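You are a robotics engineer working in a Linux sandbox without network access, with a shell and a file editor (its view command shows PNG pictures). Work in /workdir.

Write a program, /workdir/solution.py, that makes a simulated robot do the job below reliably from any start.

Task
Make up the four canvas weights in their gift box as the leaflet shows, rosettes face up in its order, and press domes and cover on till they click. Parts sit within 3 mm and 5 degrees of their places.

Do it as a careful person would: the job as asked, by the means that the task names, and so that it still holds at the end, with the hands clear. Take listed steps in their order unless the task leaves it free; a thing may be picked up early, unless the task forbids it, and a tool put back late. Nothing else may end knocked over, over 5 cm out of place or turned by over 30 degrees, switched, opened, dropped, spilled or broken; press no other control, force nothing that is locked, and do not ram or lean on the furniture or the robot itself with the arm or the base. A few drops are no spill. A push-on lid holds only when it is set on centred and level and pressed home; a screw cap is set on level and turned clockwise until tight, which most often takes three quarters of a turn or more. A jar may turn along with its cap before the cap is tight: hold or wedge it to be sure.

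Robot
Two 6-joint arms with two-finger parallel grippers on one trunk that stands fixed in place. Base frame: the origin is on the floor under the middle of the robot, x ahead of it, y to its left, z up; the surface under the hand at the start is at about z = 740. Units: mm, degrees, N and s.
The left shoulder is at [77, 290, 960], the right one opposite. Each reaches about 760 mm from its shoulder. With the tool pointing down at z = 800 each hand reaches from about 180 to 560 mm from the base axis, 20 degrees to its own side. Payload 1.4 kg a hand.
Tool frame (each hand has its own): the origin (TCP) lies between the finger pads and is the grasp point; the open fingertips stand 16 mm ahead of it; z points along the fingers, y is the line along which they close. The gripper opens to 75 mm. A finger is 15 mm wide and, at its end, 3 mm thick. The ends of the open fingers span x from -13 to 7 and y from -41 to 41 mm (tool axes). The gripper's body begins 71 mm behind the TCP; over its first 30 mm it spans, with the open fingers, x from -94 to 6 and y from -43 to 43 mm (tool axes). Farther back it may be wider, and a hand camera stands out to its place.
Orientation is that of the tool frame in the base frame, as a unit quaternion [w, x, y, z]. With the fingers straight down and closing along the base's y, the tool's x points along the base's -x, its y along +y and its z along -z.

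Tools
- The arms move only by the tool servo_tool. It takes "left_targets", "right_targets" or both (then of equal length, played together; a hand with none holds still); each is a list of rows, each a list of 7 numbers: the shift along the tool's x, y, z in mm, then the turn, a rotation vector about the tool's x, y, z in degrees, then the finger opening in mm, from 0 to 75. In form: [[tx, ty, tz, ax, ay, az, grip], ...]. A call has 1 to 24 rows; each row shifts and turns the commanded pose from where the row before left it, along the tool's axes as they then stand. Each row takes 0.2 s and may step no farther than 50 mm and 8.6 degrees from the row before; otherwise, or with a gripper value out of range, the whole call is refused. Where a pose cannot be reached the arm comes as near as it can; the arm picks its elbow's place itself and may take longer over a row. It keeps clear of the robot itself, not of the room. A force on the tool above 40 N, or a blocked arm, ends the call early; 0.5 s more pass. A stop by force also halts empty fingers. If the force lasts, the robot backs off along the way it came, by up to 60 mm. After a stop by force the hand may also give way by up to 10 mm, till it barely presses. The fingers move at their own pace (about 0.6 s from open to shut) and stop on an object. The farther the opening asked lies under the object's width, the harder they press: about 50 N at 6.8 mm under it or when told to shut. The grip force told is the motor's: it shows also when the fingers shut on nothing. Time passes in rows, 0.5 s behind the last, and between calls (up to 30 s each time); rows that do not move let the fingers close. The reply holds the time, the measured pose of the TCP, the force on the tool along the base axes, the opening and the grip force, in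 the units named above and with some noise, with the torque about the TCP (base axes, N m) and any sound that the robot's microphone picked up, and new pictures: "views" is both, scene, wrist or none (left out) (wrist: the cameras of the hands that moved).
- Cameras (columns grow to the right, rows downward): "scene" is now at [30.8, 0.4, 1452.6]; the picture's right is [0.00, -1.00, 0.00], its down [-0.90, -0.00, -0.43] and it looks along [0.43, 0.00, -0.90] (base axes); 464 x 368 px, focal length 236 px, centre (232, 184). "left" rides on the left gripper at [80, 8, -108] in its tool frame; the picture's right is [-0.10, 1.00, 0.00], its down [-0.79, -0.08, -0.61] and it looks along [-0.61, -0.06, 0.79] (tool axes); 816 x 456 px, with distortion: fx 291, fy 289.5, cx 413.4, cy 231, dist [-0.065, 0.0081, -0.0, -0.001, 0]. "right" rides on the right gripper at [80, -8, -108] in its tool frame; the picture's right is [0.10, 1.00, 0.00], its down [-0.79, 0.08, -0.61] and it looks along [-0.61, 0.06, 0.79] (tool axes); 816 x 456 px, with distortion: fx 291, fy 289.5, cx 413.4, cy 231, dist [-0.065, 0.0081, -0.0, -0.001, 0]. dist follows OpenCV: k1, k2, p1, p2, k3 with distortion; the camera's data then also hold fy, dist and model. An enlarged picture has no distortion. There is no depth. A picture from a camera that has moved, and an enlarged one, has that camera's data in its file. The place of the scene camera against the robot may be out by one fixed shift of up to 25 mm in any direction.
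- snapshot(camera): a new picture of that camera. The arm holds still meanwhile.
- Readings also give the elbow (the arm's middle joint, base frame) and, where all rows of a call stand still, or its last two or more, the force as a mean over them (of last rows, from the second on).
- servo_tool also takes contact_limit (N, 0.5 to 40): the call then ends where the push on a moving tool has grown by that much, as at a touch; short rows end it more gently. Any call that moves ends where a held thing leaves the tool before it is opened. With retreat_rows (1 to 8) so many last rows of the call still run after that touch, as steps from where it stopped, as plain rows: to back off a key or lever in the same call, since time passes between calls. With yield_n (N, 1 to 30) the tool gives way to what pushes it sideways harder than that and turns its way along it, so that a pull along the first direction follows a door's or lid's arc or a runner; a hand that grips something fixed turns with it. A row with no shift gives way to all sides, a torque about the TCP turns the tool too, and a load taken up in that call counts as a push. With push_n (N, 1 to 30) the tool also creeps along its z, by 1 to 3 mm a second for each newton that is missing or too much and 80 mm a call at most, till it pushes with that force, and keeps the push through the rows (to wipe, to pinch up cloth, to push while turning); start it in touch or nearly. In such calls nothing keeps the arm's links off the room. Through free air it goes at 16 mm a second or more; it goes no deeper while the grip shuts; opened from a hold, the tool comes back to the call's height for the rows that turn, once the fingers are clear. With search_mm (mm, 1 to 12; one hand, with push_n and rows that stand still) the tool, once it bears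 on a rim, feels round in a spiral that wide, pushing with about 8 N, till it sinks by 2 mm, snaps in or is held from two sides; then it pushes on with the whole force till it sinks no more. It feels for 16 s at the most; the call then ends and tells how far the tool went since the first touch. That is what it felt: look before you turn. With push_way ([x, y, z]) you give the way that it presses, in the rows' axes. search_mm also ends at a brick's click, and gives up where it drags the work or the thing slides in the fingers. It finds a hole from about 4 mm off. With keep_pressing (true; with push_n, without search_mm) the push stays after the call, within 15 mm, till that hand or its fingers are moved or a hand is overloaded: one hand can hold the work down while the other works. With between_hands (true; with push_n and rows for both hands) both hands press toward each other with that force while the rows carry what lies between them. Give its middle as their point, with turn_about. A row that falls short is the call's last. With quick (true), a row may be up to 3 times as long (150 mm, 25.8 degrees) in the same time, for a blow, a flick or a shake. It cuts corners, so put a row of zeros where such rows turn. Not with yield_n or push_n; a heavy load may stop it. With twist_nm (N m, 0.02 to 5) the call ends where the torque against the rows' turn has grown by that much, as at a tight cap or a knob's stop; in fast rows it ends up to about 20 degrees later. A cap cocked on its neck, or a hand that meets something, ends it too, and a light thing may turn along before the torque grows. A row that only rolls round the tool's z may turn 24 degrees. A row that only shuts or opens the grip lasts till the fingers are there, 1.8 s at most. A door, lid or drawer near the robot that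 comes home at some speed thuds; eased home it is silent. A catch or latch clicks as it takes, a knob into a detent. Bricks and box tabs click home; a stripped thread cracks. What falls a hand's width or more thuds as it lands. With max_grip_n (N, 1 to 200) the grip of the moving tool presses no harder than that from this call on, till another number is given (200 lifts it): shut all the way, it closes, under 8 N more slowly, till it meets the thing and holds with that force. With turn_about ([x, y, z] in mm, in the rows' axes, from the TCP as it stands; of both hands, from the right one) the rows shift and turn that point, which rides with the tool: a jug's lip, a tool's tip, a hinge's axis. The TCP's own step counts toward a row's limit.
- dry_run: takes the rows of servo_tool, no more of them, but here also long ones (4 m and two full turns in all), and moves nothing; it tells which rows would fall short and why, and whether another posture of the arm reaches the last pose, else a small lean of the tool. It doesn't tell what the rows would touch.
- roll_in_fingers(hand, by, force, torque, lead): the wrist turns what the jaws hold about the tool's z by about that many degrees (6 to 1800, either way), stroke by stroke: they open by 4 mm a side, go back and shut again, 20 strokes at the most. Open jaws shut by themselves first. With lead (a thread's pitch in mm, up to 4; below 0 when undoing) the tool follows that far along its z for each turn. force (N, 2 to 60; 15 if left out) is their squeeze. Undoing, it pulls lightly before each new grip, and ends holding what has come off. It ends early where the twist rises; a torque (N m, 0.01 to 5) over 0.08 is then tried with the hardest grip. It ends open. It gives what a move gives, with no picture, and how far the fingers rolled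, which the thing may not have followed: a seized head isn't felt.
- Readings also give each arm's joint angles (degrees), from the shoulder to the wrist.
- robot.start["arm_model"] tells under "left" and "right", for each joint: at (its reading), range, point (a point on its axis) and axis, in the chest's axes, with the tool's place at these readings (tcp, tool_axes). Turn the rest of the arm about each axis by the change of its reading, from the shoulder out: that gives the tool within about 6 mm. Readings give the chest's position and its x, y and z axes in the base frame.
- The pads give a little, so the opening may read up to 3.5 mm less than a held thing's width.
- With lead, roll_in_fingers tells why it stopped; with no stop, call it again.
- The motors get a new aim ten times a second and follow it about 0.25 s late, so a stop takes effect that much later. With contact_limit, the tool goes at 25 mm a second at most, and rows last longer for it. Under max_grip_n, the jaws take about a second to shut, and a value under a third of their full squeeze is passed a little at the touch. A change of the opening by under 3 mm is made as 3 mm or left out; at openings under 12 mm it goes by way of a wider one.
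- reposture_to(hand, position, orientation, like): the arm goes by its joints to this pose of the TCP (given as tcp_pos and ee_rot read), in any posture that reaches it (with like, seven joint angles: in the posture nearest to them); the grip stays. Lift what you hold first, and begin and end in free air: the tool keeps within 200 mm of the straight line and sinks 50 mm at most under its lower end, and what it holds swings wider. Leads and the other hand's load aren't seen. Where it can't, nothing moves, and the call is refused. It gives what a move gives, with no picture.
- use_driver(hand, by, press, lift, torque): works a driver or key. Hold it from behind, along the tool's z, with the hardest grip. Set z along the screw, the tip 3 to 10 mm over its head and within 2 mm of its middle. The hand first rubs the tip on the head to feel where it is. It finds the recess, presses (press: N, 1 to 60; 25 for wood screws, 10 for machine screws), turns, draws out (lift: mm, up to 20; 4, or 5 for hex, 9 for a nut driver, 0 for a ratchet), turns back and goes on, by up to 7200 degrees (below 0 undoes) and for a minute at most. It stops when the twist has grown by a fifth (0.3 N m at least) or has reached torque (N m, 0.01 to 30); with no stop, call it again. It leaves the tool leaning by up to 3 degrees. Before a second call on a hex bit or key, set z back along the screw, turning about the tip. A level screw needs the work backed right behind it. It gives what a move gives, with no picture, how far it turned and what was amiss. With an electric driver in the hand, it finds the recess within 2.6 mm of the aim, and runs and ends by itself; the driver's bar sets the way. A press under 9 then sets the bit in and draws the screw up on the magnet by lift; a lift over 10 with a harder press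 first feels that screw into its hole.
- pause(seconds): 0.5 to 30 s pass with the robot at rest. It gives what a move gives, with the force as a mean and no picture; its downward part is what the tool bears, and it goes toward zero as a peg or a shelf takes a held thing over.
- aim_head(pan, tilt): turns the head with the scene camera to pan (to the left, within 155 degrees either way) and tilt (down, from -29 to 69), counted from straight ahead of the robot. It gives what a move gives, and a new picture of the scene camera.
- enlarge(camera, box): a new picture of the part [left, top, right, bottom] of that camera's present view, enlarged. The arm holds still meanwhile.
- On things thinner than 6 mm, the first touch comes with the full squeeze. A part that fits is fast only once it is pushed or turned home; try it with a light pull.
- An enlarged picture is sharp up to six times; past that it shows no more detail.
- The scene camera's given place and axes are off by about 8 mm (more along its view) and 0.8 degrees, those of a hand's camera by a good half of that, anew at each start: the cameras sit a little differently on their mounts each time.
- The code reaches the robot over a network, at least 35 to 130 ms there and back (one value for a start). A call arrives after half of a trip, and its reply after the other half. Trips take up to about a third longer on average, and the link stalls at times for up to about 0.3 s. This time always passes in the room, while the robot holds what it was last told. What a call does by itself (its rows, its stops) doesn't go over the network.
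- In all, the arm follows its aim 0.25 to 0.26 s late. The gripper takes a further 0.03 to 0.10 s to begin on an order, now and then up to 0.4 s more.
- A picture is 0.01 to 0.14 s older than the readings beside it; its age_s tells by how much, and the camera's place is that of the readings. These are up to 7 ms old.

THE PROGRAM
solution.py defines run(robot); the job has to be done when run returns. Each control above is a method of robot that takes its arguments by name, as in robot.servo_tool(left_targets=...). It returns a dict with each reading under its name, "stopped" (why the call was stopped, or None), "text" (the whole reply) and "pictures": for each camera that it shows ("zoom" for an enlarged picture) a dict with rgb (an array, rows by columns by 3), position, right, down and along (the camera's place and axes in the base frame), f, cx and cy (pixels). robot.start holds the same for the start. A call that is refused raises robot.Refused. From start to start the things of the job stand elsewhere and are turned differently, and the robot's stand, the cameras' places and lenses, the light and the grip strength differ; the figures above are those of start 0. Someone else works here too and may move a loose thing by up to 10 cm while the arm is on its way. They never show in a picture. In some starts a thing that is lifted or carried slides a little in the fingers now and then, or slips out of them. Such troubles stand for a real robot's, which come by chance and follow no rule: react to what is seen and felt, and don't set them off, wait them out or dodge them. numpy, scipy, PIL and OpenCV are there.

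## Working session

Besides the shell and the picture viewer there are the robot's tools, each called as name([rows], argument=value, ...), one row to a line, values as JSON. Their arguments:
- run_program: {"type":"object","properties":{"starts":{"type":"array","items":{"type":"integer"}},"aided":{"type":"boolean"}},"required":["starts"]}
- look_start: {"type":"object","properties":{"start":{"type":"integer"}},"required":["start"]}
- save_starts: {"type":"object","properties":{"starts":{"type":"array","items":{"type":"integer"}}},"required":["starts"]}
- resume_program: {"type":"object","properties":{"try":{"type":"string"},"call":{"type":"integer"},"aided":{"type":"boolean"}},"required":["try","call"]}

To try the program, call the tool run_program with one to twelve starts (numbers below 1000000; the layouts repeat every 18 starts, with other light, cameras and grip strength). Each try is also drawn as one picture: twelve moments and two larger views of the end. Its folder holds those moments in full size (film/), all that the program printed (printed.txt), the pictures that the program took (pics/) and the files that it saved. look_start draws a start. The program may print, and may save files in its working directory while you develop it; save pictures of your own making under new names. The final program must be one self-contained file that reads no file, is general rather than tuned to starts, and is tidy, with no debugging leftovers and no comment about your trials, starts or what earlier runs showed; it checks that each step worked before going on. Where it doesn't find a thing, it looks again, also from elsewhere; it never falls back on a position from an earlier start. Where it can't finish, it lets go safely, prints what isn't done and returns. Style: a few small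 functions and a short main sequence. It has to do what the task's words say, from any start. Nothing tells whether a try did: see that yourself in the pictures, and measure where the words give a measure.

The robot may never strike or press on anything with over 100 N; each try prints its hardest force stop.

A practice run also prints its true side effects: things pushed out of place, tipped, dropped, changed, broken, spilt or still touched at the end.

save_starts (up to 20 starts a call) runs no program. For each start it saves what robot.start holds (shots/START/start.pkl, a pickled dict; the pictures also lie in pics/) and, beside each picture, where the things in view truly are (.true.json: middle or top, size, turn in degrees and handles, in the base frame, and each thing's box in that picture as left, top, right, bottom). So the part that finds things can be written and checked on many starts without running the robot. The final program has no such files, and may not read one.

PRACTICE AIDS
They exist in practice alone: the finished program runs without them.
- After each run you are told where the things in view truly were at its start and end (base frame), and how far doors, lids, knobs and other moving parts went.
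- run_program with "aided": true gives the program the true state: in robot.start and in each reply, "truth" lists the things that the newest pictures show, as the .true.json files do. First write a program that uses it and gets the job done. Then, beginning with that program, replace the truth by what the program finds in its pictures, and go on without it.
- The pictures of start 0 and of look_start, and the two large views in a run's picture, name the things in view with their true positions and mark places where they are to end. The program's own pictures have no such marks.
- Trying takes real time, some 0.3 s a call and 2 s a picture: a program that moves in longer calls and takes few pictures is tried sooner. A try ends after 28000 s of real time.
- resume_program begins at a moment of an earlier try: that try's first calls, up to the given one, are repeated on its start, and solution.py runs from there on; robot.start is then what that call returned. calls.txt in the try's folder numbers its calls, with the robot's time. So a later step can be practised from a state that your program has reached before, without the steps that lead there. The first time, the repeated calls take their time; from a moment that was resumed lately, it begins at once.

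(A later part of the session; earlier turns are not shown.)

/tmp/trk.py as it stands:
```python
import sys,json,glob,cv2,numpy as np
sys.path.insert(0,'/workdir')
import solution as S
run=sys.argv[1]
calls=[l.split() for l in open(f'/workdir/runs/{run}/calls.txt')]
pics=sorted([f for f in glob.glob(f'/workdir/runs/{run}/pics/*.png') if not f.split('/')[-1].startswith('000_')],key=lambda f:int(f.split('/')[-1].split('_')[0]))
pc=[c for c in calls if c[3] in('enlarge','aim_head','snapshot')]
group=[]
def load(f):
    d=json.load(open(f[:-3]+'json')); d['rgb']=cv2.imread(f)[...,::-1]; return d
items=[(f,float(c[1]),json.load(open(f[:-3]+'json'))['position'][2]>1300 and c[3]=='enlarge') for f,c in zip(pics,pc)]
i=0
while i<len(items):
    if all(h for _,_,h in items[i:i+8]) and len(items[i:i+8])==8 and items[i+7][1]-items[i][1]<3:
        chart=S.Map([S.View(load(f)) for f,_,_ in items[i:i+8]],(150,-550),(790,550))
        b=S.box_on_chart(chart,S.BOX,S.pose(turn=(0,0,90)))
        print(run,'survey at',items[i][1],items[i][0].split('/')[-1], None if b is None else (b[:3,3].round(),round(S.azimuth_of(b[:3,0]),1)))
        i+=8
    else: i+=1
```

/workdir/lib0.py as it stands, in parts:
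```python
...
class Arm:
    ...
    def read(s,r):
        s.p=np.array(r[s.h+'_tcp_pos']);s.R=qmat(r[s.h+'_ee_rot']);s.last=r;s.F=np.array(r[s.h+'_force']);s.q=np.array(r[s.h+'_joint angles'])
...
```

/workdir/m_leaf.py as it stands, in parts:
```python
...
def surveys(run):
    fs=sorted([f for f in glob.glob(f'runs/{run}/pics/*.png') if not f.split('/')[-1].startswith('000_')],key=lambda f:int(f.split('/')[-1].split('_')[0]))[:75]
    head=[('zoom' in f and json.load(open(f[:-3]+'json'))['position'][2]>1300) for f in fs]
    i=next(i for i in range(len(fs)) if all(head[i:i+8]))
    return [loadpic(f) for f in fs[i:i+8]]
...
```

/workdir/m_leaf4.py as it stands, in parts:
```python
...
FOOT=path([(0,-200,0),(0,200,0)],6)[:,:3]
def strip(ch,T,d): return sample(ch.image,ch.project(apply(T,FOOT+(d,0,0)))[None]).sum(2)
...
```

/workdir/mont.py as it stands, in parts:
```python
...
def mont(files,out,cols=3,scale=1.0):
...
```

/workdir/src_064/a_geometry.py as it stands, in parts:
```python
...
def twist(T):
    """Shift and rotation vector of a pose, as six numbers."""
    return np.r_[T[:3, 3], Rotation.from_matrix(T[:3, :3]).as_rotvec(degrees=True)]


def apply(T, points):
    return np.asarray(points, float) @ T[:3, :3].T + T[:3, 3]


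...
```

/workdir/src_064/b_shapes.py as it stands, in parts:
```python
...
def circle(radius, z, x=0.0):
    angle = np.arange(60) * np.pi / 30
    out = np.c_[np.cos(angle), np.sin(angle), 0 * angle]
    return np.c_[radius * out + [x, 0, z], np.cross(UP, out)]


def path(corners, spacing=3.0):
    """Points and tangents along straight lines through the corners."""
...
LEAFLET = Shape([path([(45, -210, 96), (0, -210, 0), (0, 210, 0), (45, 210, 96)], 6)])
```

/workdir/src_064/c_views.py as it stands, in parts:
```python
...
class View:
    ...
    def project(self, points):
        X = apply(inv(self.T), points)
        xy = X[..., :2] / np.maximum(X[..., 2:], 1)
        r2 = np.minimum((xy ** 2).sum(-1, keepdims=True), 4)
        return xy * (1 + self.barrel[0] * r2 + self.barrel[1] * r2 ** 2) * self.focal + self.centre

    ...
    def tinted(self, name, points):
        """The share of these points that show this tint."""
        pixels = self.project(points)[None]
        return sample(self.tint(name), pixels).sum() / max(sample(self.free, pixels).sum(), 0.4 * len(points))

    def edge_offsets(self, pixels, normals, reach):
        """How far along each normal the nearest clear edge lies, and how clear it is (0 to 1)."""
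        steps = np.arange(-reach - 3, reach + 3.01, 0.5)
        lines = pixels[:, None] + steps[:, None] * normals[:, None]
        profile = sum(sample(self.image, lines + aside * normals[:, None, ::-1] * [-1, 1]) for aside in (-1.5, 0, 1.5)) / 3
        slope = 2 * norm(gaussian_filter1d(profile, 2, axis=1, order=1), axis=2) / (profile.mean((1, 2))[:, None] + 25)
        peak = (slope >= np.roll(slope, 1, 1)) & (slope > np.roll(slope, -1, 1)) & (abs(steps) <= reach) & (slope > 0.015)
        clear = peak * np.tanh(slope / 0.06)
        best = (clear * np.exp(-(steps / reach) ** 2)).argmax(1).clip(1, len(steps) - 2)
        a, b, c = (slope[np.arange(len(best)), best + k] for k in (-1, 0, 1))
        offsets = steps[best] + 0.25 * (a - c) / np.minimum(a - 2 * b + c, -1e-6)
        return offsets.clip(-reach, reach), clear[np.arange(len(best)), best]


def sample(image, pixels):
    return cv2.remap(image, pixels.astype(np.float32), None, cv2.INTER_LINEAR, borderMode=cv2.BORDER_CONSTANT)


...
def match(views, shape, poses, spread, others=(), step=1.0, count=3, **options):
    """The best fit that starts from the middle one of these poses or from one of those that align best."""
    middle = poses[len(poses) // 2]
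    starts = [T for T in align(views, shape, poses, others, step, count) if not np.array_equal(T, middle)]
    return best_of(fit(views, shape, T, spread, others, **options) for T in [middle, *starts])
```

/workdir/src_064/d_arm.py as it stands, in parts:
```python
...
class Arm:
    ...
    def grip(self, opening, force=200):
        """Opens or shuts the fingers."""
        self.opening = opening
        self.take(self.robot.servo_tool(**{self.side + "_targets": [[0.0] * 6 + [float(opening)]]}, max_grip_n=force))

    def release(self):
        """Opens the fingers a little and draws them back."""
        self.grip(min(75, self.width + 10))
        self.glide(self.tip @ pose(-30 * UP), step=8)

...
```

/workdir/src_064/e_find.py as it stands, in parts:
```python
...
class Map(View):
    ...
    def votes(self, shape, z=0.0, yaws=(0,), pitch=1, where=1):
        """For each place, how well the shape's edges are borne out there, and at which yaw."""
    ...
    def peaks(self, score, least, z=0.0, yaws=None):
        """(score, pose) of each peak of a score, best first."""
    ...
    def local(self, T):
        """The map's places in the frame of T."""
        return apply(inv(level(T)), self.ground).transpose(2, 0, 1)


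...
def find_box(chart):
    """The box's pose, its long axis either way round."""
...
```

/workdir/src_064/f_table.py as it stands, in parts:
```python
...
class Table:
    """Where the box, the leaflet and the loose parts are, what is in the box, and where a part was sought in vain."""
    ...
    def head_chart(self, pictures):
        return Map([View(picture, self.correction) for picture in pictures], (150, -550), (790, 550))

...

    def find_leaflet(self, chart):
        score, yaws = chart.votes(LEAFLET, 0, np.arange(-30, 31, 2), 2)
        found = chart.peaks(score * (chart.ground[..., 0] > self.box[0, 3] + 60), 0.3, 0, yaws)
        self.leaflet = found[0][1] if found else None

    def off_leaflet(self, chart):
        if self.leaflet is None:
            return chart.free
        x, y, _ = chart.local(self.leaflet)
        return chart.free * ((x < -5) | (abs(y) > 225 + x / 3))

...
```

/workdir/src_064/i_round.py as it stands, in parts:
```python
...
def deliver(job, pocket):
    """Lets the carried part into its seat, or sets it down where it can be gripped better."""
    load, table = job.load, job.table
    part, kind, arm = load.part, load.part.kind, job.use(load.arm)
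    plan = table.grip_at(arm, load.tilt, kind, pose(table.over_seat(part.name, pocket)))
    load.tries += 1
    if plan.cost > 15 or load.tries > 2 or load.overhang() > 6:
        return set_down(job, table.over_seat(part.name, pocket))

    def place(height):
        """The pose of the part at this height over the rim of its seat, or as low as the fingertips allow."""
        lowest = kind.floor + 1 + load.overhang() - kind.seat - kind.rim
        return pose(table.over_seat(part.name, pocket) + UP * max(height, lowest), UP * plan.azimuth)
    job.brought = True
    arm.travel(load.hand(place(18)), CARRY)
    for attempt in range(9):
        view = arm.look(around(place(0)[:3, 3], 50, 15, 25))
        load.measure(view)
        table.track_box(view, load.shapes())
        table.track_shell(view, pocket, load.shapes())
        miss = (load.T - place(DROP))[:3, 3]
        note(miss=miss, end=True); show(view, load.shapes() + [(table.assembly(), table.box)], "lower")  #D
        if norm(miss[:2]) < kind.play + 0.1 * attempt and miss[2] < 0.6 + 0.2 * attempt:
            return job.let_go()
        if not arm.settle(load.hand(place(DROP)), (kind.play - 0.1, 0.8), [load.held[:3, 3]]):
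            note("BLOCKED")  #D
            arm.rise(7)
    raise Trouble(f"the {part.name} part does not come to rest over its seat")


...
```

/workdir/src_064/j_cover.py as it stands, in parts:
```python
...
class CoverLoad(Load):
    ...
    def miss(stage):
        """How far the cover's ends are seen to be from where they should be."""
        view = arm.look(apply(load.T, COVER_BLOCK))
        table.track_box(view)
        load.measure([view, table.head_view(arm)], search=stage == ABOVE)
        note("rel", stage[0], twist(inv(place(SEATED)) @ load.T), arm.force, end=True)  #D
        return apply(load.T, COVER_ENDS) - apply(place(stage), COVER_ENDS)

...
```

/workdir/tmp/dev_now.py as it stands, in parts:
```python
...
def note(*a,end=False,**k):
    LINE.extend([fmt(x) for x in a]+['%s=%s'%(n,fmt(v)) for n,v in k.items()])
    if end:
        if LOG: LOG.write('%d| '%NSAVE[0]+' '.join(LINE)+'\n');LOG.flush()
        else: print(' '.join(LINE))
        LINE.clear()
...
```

```bash
cd /workdir && cat m_rel2.py; cat lg.sh lg2.sh st.sh
```

```text
import re,glob,numpy as np
rows=[]
for f in sorted(glob.glob('runs/0[456]*/log.txt')):
    if int(f.split('/')[1][:3])<43: continue
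    L=open(f).read().split('\n'); name=None
    for i,l in enumerate(L):
        m=re.search(r'== (\w+) (-?\d+) (\w+) (\S+) (-?\d+)',l)
        if m: name,tilt=m.group(1),int(m.group(5))
        if name=='slug' and 'shell=' in l and 'miss=' in l and i+1<len(L) and 'shell=' not in L[i+1]:
            miss=[float(v) for v in re.findall(r'miss=\[([^\]]*)\]',l)[-1].split()]
            mv=re.search(r'moved=\[([^\]]*)\]',L[i+1]); res=re.search(r'RES \[([^\]]*)\]',L[i+1])
            if abs(miss[0])>1.4 or abs(miss[1])>1.4: continue
            move=np.hypot(*[float(v) for v in mv.group(1).split()][:2]) if mv else 99
            r=[float(v) for v in res.group(1).split()] if res else [9,9,9,99,99]
            rows.append((tilt,miss[2],np.hypot(*miss[:2]),move,np.hypot(r[3],r[4])>9 or r[2]>4,f.split('/')[1],i))
print(len(rows))
A=np.array([r[:5] for r in rows],float)
for lo,hi in((-9,-2),(-2,-1.5),(-1.5,-1),(-1,-.5),(-.5,0),(0,.5),(.5,1),(1,9)):
    k=(A[:,1]>=lo)&(A[:,1]<hi); print('z',lo,hi,'n',k.sum(),'moved>4',(A[k,3]>4).sum(),'not in',int(A[k,4].sum()))
for t in sorted(set(A[:,0])):
    k=A[:,0]==t; print('tilt',t,'n',k.sum(),'moved>4',(A[k,3]>4).sum(),'not in',int(A[k,4].sum()))
for r in rows:
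    if r[3]>4 or r[4]: print([round(float(v),1) for v in r[:5]],r[5:])
#!/bin/bash
# brief log: plans and troubles only
grep -oE "^[0-9]+\||== .*|TROUBLE.*|BLOCKED|rub \[[^]]*\]|heard=[a-z]*|map .*|BOX=\[[^]]*\]|stopped=.*" runs/$1/log.txt | tr '\n' ' ' | sed -E 's/([0-9]+\| )+([0-9]+\|)/\n\2/g' | cut -c1-${2:-200}
echo
#!/bin/bash
# lg2.sh run pattern before after [width]
grep -m1 -B$3 -A$4 -E "$2" runs/$1/log.txt | sed 's/crept=[0-9.]* //g; s/stopped in row [0-9]* (\w* hand)//g; s/the commanded pose is now the measured one//g' | cut -c1-${5:-260}
#!/bin/bash
# per-run summary
for d in runs/$1_start*; do echo "--- $d $(tail -1 $d/printed.txt | cut -c1-150)"; grep -oE "TROUBLE.*|BLOCKED|REFUSED.*|SEARCH|rub |heard=[a-z]*|== down|== cover|stopped=.{0,60}" $d/log.txt | sort | uniq -c | tr -s ' ' | tr '\n' ';'; echo; done
```

```bash
cd /workdir && cat > /tmp/f101.py <<'EOF'
import sys; sys.path.insert(0,'/workdir')
from m_leaf4 import *
ims=[]
for run in ['064_start101','064_start109']:
    ps=surveys(run); tb=Table(None); tb.correction=np.eye(4); ch=tb.head_chart(ps)
    box=find_box(ch)
    score,yaws=ch.votes(LEAFLET,0,np.arange(-30,31,2),2)
    score=score*(ch.ground[...,0]>box[0,3]+60)
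    top=ch.peaks(score,0.3,0,yaws)
    x,y,_=ch.local(top[0][1])
    false=ch.peaks(score*(x<-25),0.25,0,yaws)
    im=ch.image.clip(0,255).astype(np.uint8)[...,::-1].copy()
    for s,T in top[:1]+false:
        r=np.median(strip(ch,T,6))/max(np.percentile(strip(ch,T,-6),80),1)
        print(run,round(float(s),2),twist(T)[[0,1,5]],r)
        if r>1.2 or T is top[0][1]:
            for u in ch.project(apply(T,FOOT)): cv2.circle(im,(int(u[0]),int(u[1])),3,(0,0,255),-1)
    ims.append(cv2.resize(np.rot90(im).copy(),None,fx=.7,fy=.7,interpolation=cv2.INTER_AREA))
mont(ims,'/tmp/f101.jpg',2,1.0)
EOF
python3 /tmp/f101.py
```

```text
064_start101 0.61 [ 626. -114.    2.] 1.6034282
064_start101 0.44 [522. 442.   0.] 2.7916713
064_start101 0.43 [522. 382.   0.] 2.6743689
064_start101 0.43 [523. 414.   0.] 2.9017265
064_start101 0.43 [522. 346.   0.] 0.68609273
064_start101 0.41 [523. 470.   0.] 3.0068524
064_start101 0.39 [522. 310.   0.] 0.69043875
064_start101 0.37 [522. 498.   0.] 2.792992
064_start101 0.37 [ 594. -100.   -6.] 0.93498576
064_start109 0.38 [ 684. -168.    4.] 1.0552846
064_start109 0.36 [638.   2.   4.] 0.91730213
064_start109 0.34 [640. -28.   4.] 0.9136147
064_start109 0.33 [ 650. -170.    4.] 0.91238564
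064_start109 0.32 [644. -80.   4.] 0.911971
064_start109 0.31 [ 648. -122.    6.] 0.9090067
064_start109 0.31 [636.  32.   4.] 0.92409056
064_start109 0.28 [ 652. -200.    4.] 0.91462904
064_start109 0.27 [634.  62.   4.] 0.9777914
```

View /tmp/f101.jpg

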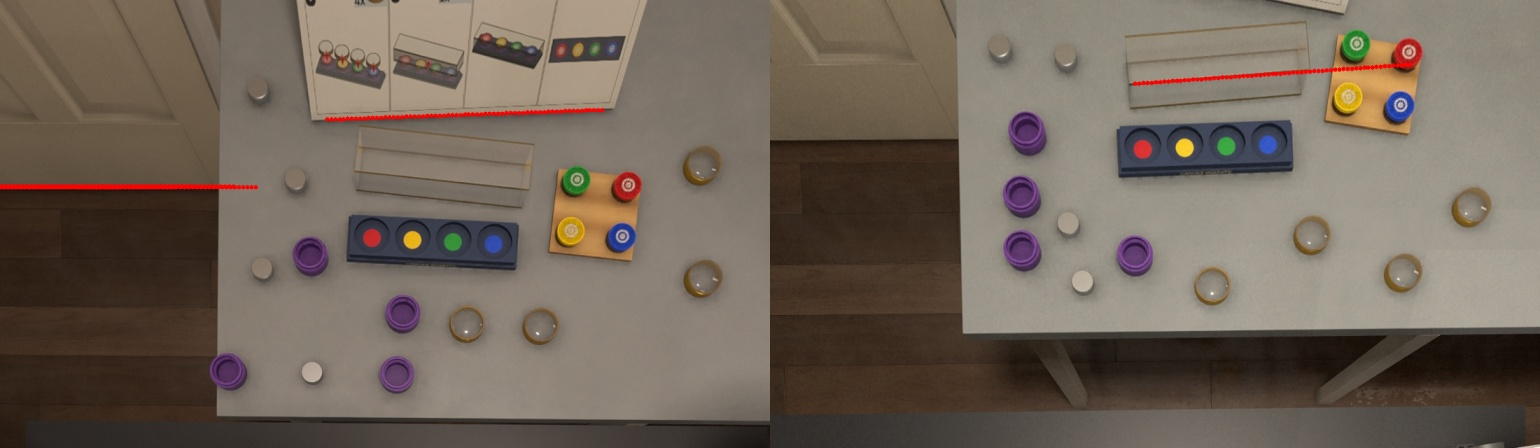

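```bash
cd /workdir && python3 - <<'EOF'
import re
p='src/f_table.py'; s=open(p).read()
old=s[s.index("    def find_leaflet(self, chart):"):s.index("    def off_leaflet(self, chart):")]
new='''    def find_leaflet(self, chart):
        """The leaflet stands behind the box and is lighter than the table in front of it. It may be beyond the chart."""
        score, yaws = chart.votes(LEAFLET, 0, np.arange(-30, 31, 2), 2)
        self.leaflet = None
        for _, T in chart.peaks(score * (chart.ground[..., 0] > self.box[0, 3] + 60), 0.3, 0, yaws)[:1]:
            front, sheet = (apply(T, path([(x, -200, 0), (x, 200, 0)])[:, :3]) for x in (-6, 6))
            if chart.tinted("grey", front) > 0.4 and chart.lightness(sheet, 50) > 1.2 * chart.lightness(front, 80):
                self.leaflet = T

'''
open(p,'w').write(s.replace(old,new))
p='src/c_views.py'; s=open(p).read()
old='''    def edge_offsets(self, pixels, normals, reach):'''
new='''    def lightness(self, points, percentile):
        return np.percentile(sample(self.image, self.project(points)[None]).sum(2), percentile)

'''+old
open(p,'w').write(s.replace(old,new))
EOF
cat > m_leaf5.py <<'EOF'
from m_leaf import *
cv2.setNumThreads(1)
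def two(run):
    try: ps=surveys(run)
    except Exception: return None
    s=int(run.split('start')[1]); tb=Table(None); tb.correction=np.eye(4); ch=tb.head_chart(ps)
    tb.box=find_box(ch); tb.find_leaflet(ch); g=r=0
    if tb.leaflet is not None:
        front, sheet = (apply(tb.leaflet, path([(x, -200, 0), (x, 200, 0)])[:, :3]) for x in (-6, 6))
        g,r=ch.tinted('grey',front),ch.lightness(sheet,50)/ch.lightness(front,80)
    return s%18,s,None if tb.leaflet is None else twist(tb.leaflet)[[0,1,5]].round().astype(int).tolist(),round(float(g),2),round(float(r),2)
if __name__=='__main__':
    runs={}
    for r in sorted(os.listdir('runs')):
        if 'start' in r and int(r[:3])>=30 and os.path.exists(f'runs/{r}/pics') and len(os.listdir(f'runs/{r}/pics'))>200: runs[r.split('start')[1]]=r
    out=sorted(o for o in Pool(2).map(two,list(runs.values())) if o)
    for k in range(18): print(k,[o[1:] for o in out if o[0]==k])
EOF
time python3 m_leaf5.py
```

```text
0 [(36, [602, 40, -4], 0.97, 1.44), (54, [602, 40, -4], 0.98, 1.51), (90, [624, 30, -4], 0.96, 1.52), (108, [610, 28, -4], 0.96, 1.53)]
1 [(19, [774, -78, -12], 1.0, 1.47), (37, None, 0.0, 0.0), (55, [772, -74, -12], 1.0, 1.55), (73, [758, -58, -12], 1.0, 1.58), (91, None, 0.0, 0.0), (109, None, 0.0, 0.0)]
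2 [(56, [676, -86, 0], 1.0, 1.44), (74, [672, -60, 0], 1.0, 1.46), (92, [684, -68, 0], 1.0, 1.58), (110, [708, -80, 0], 1.0, 1.55)]
3 [(57, [680, 144, -16], 0.99, 1.47), (75, [690, 124, -16], 0.99, 1.61), (93, [704, 136, -18], 0.99, 1.42), (111, [700, 134, -16], 0.99, 1.45)]
4 [(58, None, 0.0, 0.0), (76, [670, 132, -2], 0.69, 1.34), (94, None, 0.0, 0.0), (112, [652, 152, -2], 0.49, 1.62)]
5 [(41, [668, 54, 0], 0.98, 1.63), (59, [670, 54, 0], 0.98, 1.6), (77, [666, 50, 0], 0.98, 1.42), (95, [660, 68, 0], 0.98, 1.43)]
6 [(42, [674, -48, 4], 1.0, 1.61), (60, [630, -66, 2], 1.0, 1.54), (78, [660, -46, 2], 1.0, 1.39), (96, [676, -66, 2], 1.0, 1.44)]
7 [(43, [710, 42, 2], 1.0, 1.54), (61, [676, 38, 4], 1.0, 1.56), (79, [694, 30, 4], 1.0, 1.64), (97, [698, 34, 2], 1.0, 1.4)]
8 [(44, [692, 144, -2], 1.0, 1.61), (62, [696, 148, -2], 1.0, 1.64), (80, [714, 176, 0], 1.0, 1.53), (98, [742, 160, -2], 1.0, 1.69)]
9 [(45, [672, 56, -2], 1.0, 1.63), (63, [696, 52, -2], 1.0, 1.51), (81, [676, 38, 0], 1.0, 1.51), (99, [668, 36, -2], 1.0, 1.47)]
10 [(46, [588, -80, 4], 1.0, 1.56), (64, [564, -98, 4], 1.0, 1.52), (82, [590, -80, 4], 1.0, 1.58), (100, [590, -82, 4], 1.0, 1.44)]
11 [(47, [622, -84, 2], 1.0, 1.46), (65, [634, -88, 2], 1.0, 1.4), (83, [632, -96, 2], 1.0, 1.43), (101, [626, -114, 2], 1.0, 1.6)]
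12 [(30, [642, 10, 2], 0.92, 1.43), (48, [646, 16, 2], 0.89, 1.38), (66, [636, -4, 2], 0.92, 1.53), (84, [634, 16, 2], 0.9, 1.42), (102, [654, 22, 2], 0.89, 1.36)]
13 [(49, [594, -32, -2], 1.0, 1.53), (67, [584, -24, -4], 1.0, 1.48), (85, [606, -16, -2], 1.0, 1.53), (103, [616, -46, -4], 1.0, 1.51)]
14 [(50, [656, -104, 8], 0.96, 1.53), (68, [664, -74, 8], 0.97, 1.62), (86, [662, -84, 8], 0.96, 1.46), (104, [664, -84, 6], 0.96, 1.42)]
15 [(15, [638, -54, -4], 1.0, 1.56), (51, [626, -74, -4], 1.0, 1.53), (69, [644, -68, -4], 1.0, 1.52), (87, [670, -78, -4], 1.0, 1.49), (105, [654, -72, -4], 1.0, 1.52)]
16 [(52, [626, 64, 6], 1.0, 1.58), (70, [622, 80, 6], 1.0, 1.61), (88, [606, 84, 6], 1.0, 1.44), (106, [618, 74, 6], 1.0, 1.57)]
17 [(53, [716, 116, 2], 1.0, 1.49), (71, [714, 132, 2], 1.0, 1.5), (89, [694, 88, 2], 1.0, 1.6), (107, [722, 130, 4], 1.0, 1.58)]
real	3m32.083s
user	6m47.956s
sys	0m1.950s
```

```bash
cd /workdir && cat > /tmp/f4.py <<'EOF'
import sys; sys.path.insert(0,'/workdir')
from m_leaf4 import *
ims=[]
for run in [glob.glob('runs/*_start58')[-1][5:],'061_start94']:
    ps=surveys(run); tb=Table(None); tb.correction=np.eye(4); ch=tb.head_chart(ps)
    box=find_box(ch)
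    score,yaws=ch.votes(LEAFLET,0,np.arange(-30,31,2),2)
    score=score*(ch.ground[...,0]>box[0,3]+60)
    s,T=ch.peaks(score,0.3,0,yaws)[0]
    im=ch.image.clip(0,255).astype(np.uint8)[...,::-1].copy()
    for d in (6,15,30):
        F=apply(T,FOOT-(d,0,0))
        print(run,d,ch.tinted('grey',F),ch.tinted('pale',F),np.median(sample(ch.image,ch.project(F)[None])[0],0)/ch.white, np.median(strip(ch,T,6))/ch.white.sum())
    for u in ch.project(apply(T,FOOT-(6,0,0))): cv2.circle(im,(int(u[0]),int(u[1])),1,(0,0,255),-1)
    ims.append(cv2.resize(np.rot90(im).copy(),None,fx=.7,fy=.7,interpolation=cv2.INTER_AREA))
mont(ims,'/tmp/f4.jpg',2,1.0)
EOF
python3 /tmp/f4.py
```

```text
043_start58 6 0.37313432 1.0 [0.7 0.7 0.6] 1.0796674
043_start58 15 1.0 1.0 [0.9 0.9 0.8] 1.0796674
043_start58 30 0.8647388 0.880597 [0.9 0.9 0.9] 1.0796674
061_start94 6 0.3880597 1.0 [0.7 0.7 0.6] 1.0857869
061_start94 15 1.0 1.0 [0.9 0.9 0.8] 1.0857869
061_start94 30 0.86567163 0.9071828 [0.9 0.9 0.9] 1.0857869
```

View /tmp/f4.jpg

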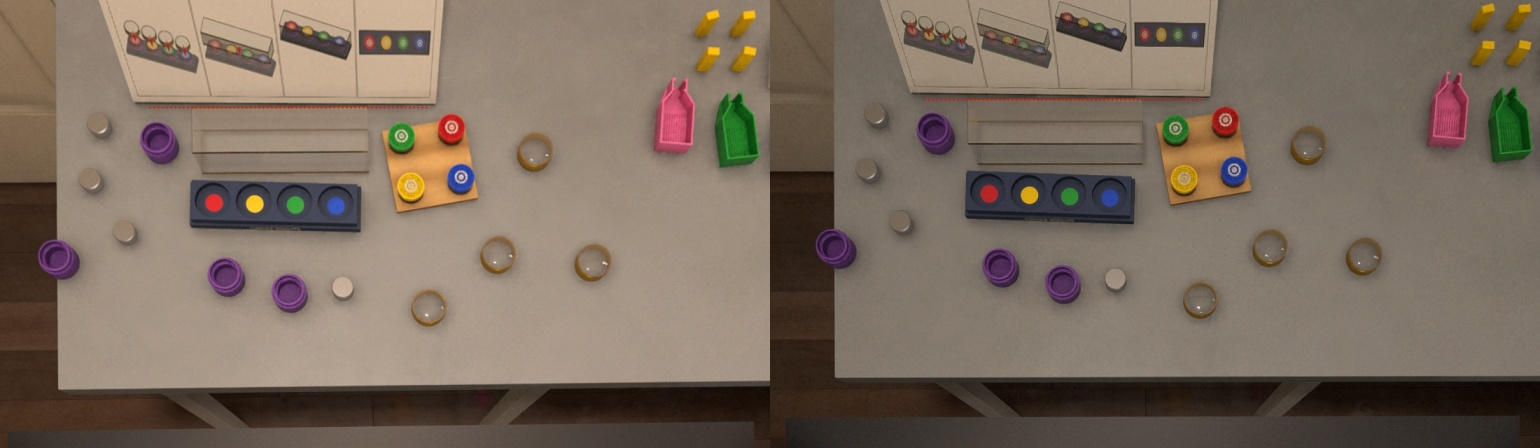

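```bash
cd /workdir && python3 - <<'EOF'
p='src/f_table.py'; s=open(p).read()
s=s.replace('''            front, sheet = (apply(T, path([(x, -200, 0), (x, 200, 0)])[:, :3]) for x in (-6, 6))
            if chart.tinted("grey", front) > 0.4 and chart.lightness(sheet, 50) > 1.2 * chart.lightness(front, 80):
''','''            bare, front, sheet = (apply(T, path([(x, -200, 0), (x, 200, 0)])[:, :3]) for x in (-16, -6, 6))
            if chart.tinted("grey", bare) > 0.25 and chart.lightness(sheet, 50) > 1.2 * chart.lightness(front, 80):
''')
open(p,'w').write(s)
s=open('m_leaf5.py').read()
s=s.replace("front, sheet = (apply","bare, front, sheet = (apply").replace("for x in (-6, 6))","for x in (-16, -6, 6))").replace("ch.tinted('grey',front)","ch.tinted('grey',bare)")
open('m_leaf5.py','w').write(s)
EOF
time python3 m_leaf5.py | sed 's/\[[-0-9, ]*\]/L/g'
```

```text
0 [(36, L, 0.98, 1.44), (54, L, 0.97, 1.51), (90, L, 0.98, 1.52), (108, L, 0.98, 1.53)]
1 [(19, L, 1.0, 1.47), (37, None, 0.0, 0.0), (55, L, 1.0, 1.55), (73, L, 1.0, 1.58), (91, None, 0.0, 0.0), (109, None, 0.0, 0.0)]
2 [(56, L, 0.99, 1.44), (74, L, 1.0, 1.46), (92, L, 1.0, 1.58), (110, L, 1.0, 1.55)]
3 [(57, L, 0.99, 1.47), (75, L, 0.99, 1.61), (93, L, 0.99, 1.42), (111, L, 0.99, 1.45)]
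4 [(58, L, 1.0, 1.47), (76, L, 1.0, 1.34), (94, L, 1.0, 1.52), (112, L, 1.0, 1.62)]
5 [(41, L, 0.99, 1.63), (59, L, 0.98, 1.6), (77, L, 0.98, 1.42), (95, L, 0.98, 1.43)]
6 [(42, L, 1.0, 1.61), (60, L, 1.0, 1.54), (78, L, 1.0, 1.39), (96, L, 1.0, 1.44)]
7 [(43, L, 1.0, 1.54), (61, L, 1.0, 1.56), (79, L, 1.0, 1.64), (97, L, 1.0, 1.4)]
8 [(44, L, 1.0, 1.61), (62, L, 1.0, 1.64), (80, L, 1.0, 1.53), (98, L, 1.0, 1.69)]
9 [(45, L, 0.95, 1.63), (63, L, 0.93, 1.51), (81, L, 0.96, 1.51), (99, L, 0.92, 1.47)]
10 [(46, L, 1.0, 1.56), (64, L, 1.0, 1.52), (82, L, 1.0, 1.58), (100, L, 1.0, 1.44)]
11 [(47, L, 0.96, 1.46), (65, L, 0.95, 1.4), (83, L, 0.96, 1.43), (101, L, 0.96, 1.6)]
12 [(30, L, 0.9, 1.43), (48, L, 0.91, 1.38), (66, L, 0.93, 1.53), (84, L, 0.92, 1.42), (102, L, 0.9, 1.36)]
13 [(49, L, 1.0, 1.53), (67, L, 1.0, 1.48), (85, L, 1.0, 1.53), (103, L, 1.0, 1.51)]
14 [(50, L, 0.97, 1.53), (68, L, 0.96, 1.62), (86, L, 0.97, 1.46), (104, L, 0.97, 1.42)]
15 [(15, L, 0.98, 1.56), (51, L, 0.99, 1.53), (69, L, 0.97, 1.52), (87, L, 0.97, 1.49), (105, L, 0.96, 1.52)]
16 [(52, L, 1.0, 1.58), (70, L, 1.0, 1.61), (88, L, 1.0, 1.44), (106, L, 1.0, 1.57)]
17 [(53, L, 1.0, 1.49), (71, L, 0.99, 1.5), (89, L, 1.0, 1.6), (107, L, 1.0, 1.58)]
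real	3m35.622s
user	6m51.374s
sys	0m2.227s
```

```bash
cd /workdir && python3 m_rel2.py; grep -h "shell=" runs/06[0-9]*/log.txt runs/05*/log.txt 2>/dev/null | tail -5 | cut -c1-300
```

```text
145
z -9 -2 n 2 moved>4 1 not in 0
z -2 -1.5 n 3 moved>4 2 not in 0
z -1.5 -1 n 5 moved>4 1 not in 0
z -1 -0.5 n 20 moved>4 2 not in 0
z -0.5 0 n 55 moved>4 1 not in 0
z 0 0.5 n 44 moved>4 1 not in 0
z 0.5 1 n 13 moved>4 2 not in 0
z 1 9 n 3 moved>4 0 not in 0
tilt -32.0 n 1 moved>4 0 not in 0
tilt -24.0 n 3 moved>4 1 not in 0
tilt -12.0 n 16 moved>4 2 not in 0
tilt 0.0 n 84 moved>4 2 not in 0
tilt 10.0 n 5 moved>4 0 not in 0
tilt 20.0 n 17 moved>4 2 not in 0
tilt 28.0 n 8 moved>4 2 not in 0
tilt 35.0 n 5 moved>4 0 not in 0
tilt 41.0 n 6 moved>4 1 not in 0
[0.0, 0.7, 0.3, 4.0, 0.0] ('043_start58', 38)
[28.0, 0.3, 0.1, 8.1, 0.0] ('043_start58', 44)
[-24.0, -0.8, 1.0, 4.2, 0.0] ('043_start59', 45)
[0.0, -1.0, 0.8, 5.0, 0.0] ('043_start61', 32)
[-12.0, -0.4, 0.5, 4.8, 0.0] ('048_start62', 75)
[20.0, -2.0, 0.1, 6.3, 0.0] ('048_start65', 43)
[28.0, 0.5, 0.6, 6.1, 0.0] ('048_start76', 53)
[-12.0, -1.3, 0.3, 6.0, 0.0] ('058_start80', 36)
[20.0, -2.1, 0.4, 4.4, 0.0] ('058_start83', 42)
[41.0, -1.9, 0.6, 13.6, 0.0] ('065_start109', 44)
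107| crept=0.62 held=[0.0 -0.0 -0.0 -0.2] sup=0.90 box=0.84 moved=[-0.8 -0.8 0.1] shell=[-0.1 0.3] s=0.74 miss=[1.0 -0.4 0.7]
108| crept=0.47 held=[0.0 -0.0 -0.0 -0.0] sup=0.92 box=0.86 moved=[0.2 -0.3 0.0] shell=[-0.1 0.3] s=0.71 miss=[0.4 -0.1 0.3]
112| crept=0.47 held=[-0.0 -0.1 0.5 0.5] sup=0.91 crept=0.35 held=[0.0 -0.0 -0.0 0.0] sup=0.89 box=0.74 moved=[-4.3 1.0 -0.8] shell=[-0.1 0.6] s=0.79 miss=[1.1 -1.2 13.8]
113| crept=0.41 held=[-0.5 -0.0 1.7 -0.8] sup=0.89 box=0.75 moved=[0.4 -0.2 -0.3] shell=[-0.1 0.6] s=0.69 miss=[0.8 1.5 2.1]
114| crept=0.14 held=[0.1 -0.0 -0.0 -0.1] sup=0.89 box=0.76 moved=[0.1 -0.3 0.1] shell=[-0.1 0.6] s=0.74 miss=[-0.0 0.1 0.1]
```

```bash
cd /workdir && python3 - <<'EOF'
import glob,re
n=0;bad=[]
import collections
cnt=collections.Counter()
for f in sorted(glob.glob('runs/0[3456]*/trace.txt')):
    prev={}
    for l in open(f):
        m=re.match(r'(\d+) v(\d+) (\w) rows(\d+) g(-?\d+) .* w(\S+) gf(\S+)',l)
        if not m: continue
        k,v,h,rows,g,w,gf=m.groups();g=int(g);w=float(w)
        if g<0: continue
        if h in prev and prev[h][0]==0 and g>15 and rows=='1' and abs(g-min(75,prev[h][1]+10))<1.1:
            n+=1;cnt[round(prev[h][1]/3)*3,round(g-w)]+=1
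            if w<g-1.5: bad.append((f.split('/')[1],k,prev[h][1],g,w,gf))
        prev[h]=(g,w)
print(n,sorted(cnt.items()))
for b in bad: print(b)
EOF
grep -n "grip_width\|width" runs/064_start102/calls.txt | head -3; head -5 runs/064_start102/calls.txt
```

```text
909 [((30, 0), 211), ((30, 6), 2), ((36, -1), 15), ((36, 0), 181), ((36, 1), 11), ((45, -1), 2), ((45, 0), 10), ((48, -1), 23), ((48, 0), 381), ((48, 1), 2), ((60, -1), 3), ((60, 0), 55), ((60, 1), 3), ((63, 0), 8), ((66, 0), 2)]
('039_start56', '366', 29.1, 39, 32.8, '0')
('065_start109', '332', 29.0, 39, 33.4, '0')
1 4.6 s servo_tool
2 5.4 s reposture_to
3 10.0 s servo_tool
4 10.7 s reposture_to
5 11.8 s aim_head
```

```bash
cd /workdir && python3 - <<'EOF'
def sub(p,old,new):
    s=open(p).read(); assert s.count(old)==1,(p,old,s.count(old)); open(p,'w').write(s.replace(old,new))
sub('src/d_arm.py','''        """Opens the fingers a little and draws them back."""
        self.grip(min(75, self.width + 10))
''','''        """Opens the fingers a little and draws them back. If they are wedged in something, they give way first."""
        self.grip(min(75, self.width + 10))
        if self.width < self.opening - 3:
            note("WEDGED", self.width, end=True)  #D
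            self.grip(max(0, self.width - 3.5))
''')
sub('src/i_round.py','''        if norm(miss[:2]) < kind.play + 0.1 * attempt and miss[2] < 0.6 + 0.2 * attempt:
''','''        fingers_in_shell = part.name == "slug" and miss[2] < -0.7 - 0.1 * attempt
        if norm(miss[:2]) < kind.play + 0.1 * attempt and miss[2] < 0.6 + 0.2 * attempt and not fingers_in_shell:
''')
EOF
ls runs/064_start103/ | head; python3 /tmp/trk.py 064_start103; cat /tmp/pre.py
```

```text
calls.txt
film
film.png
pics
printed.txt
solution.py
064_start103 survey at 12.4 008_zoom.png (array([340., -85., 774.]), np.float64(91.3))
064_start103 survey at 95.1 071_zoom.png (array([340., -85., 774.]), np.float64(91.3))
064_start103 survey at 783.7 656_zoom.png (array([341., -86., 774.]), np.float64(92.3))
064_start103 survey at 820.0 673_zoom.png (array([339., -86., 774.]), np.float64(91.3))
064_start103 survey at 864.7 690_zoom.png (array([341., -86., 773.]), np.float64(92.3))
064_start103 survey at 981.4 767_zoom.png (array([341., -86., 774.]), np.float64(92.3))
064_start103 survey at 1073.9 828_zoom.png (array([341., -89., 774.]), np.float64(92.6))
import sys,json,glob,cv2,numpy as np
sys.path.insert(0,'/workdir')
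from mont import mont
ims=[]
for spec in sys.argv[2:]:
    s,t=spec.split(':'); t=float(t); run=('061_start' if int(s)<101 else '064_start')+s
    calls=[l.split() for l in open(f'/workdir/runs/{run}/calls.txt')]
    pics=sorted([f for f in glob.glob(f'/workdir/runs/{run}/pics/*.png') if not f.split('/')[-1].startswith('000_')],key=lambda f:int(f.split('/')[-1].split('_')[0]))
    pc=[c for c in calls if c[3] in('enlarge','aim_head','snapshot')]
    hand=[(f,float(c[1])) for f,c in zip(pics,pc) if json.load(open(f[:-3]+'json'))['position'][2]<1300]
    sel=[h for h in hand if h[1]<t][-4:]+[h for h in hand if h[1]>t][:2]
    for f,tt in sel:
        im=cv2.imread(f); im=cv2.resize(im,(300,168),interpolation=cv2.INTER_AREA)
        cv2.putText(im,f"{s}: {f.split('/')[-1][:-9]} {tt:.0f}s",(3,12),0,0.45,(0,255,255) if tt<t else (0,255,0),1); ims.append(im)
mont(ims,sys.argv[1],6,1.0)
```

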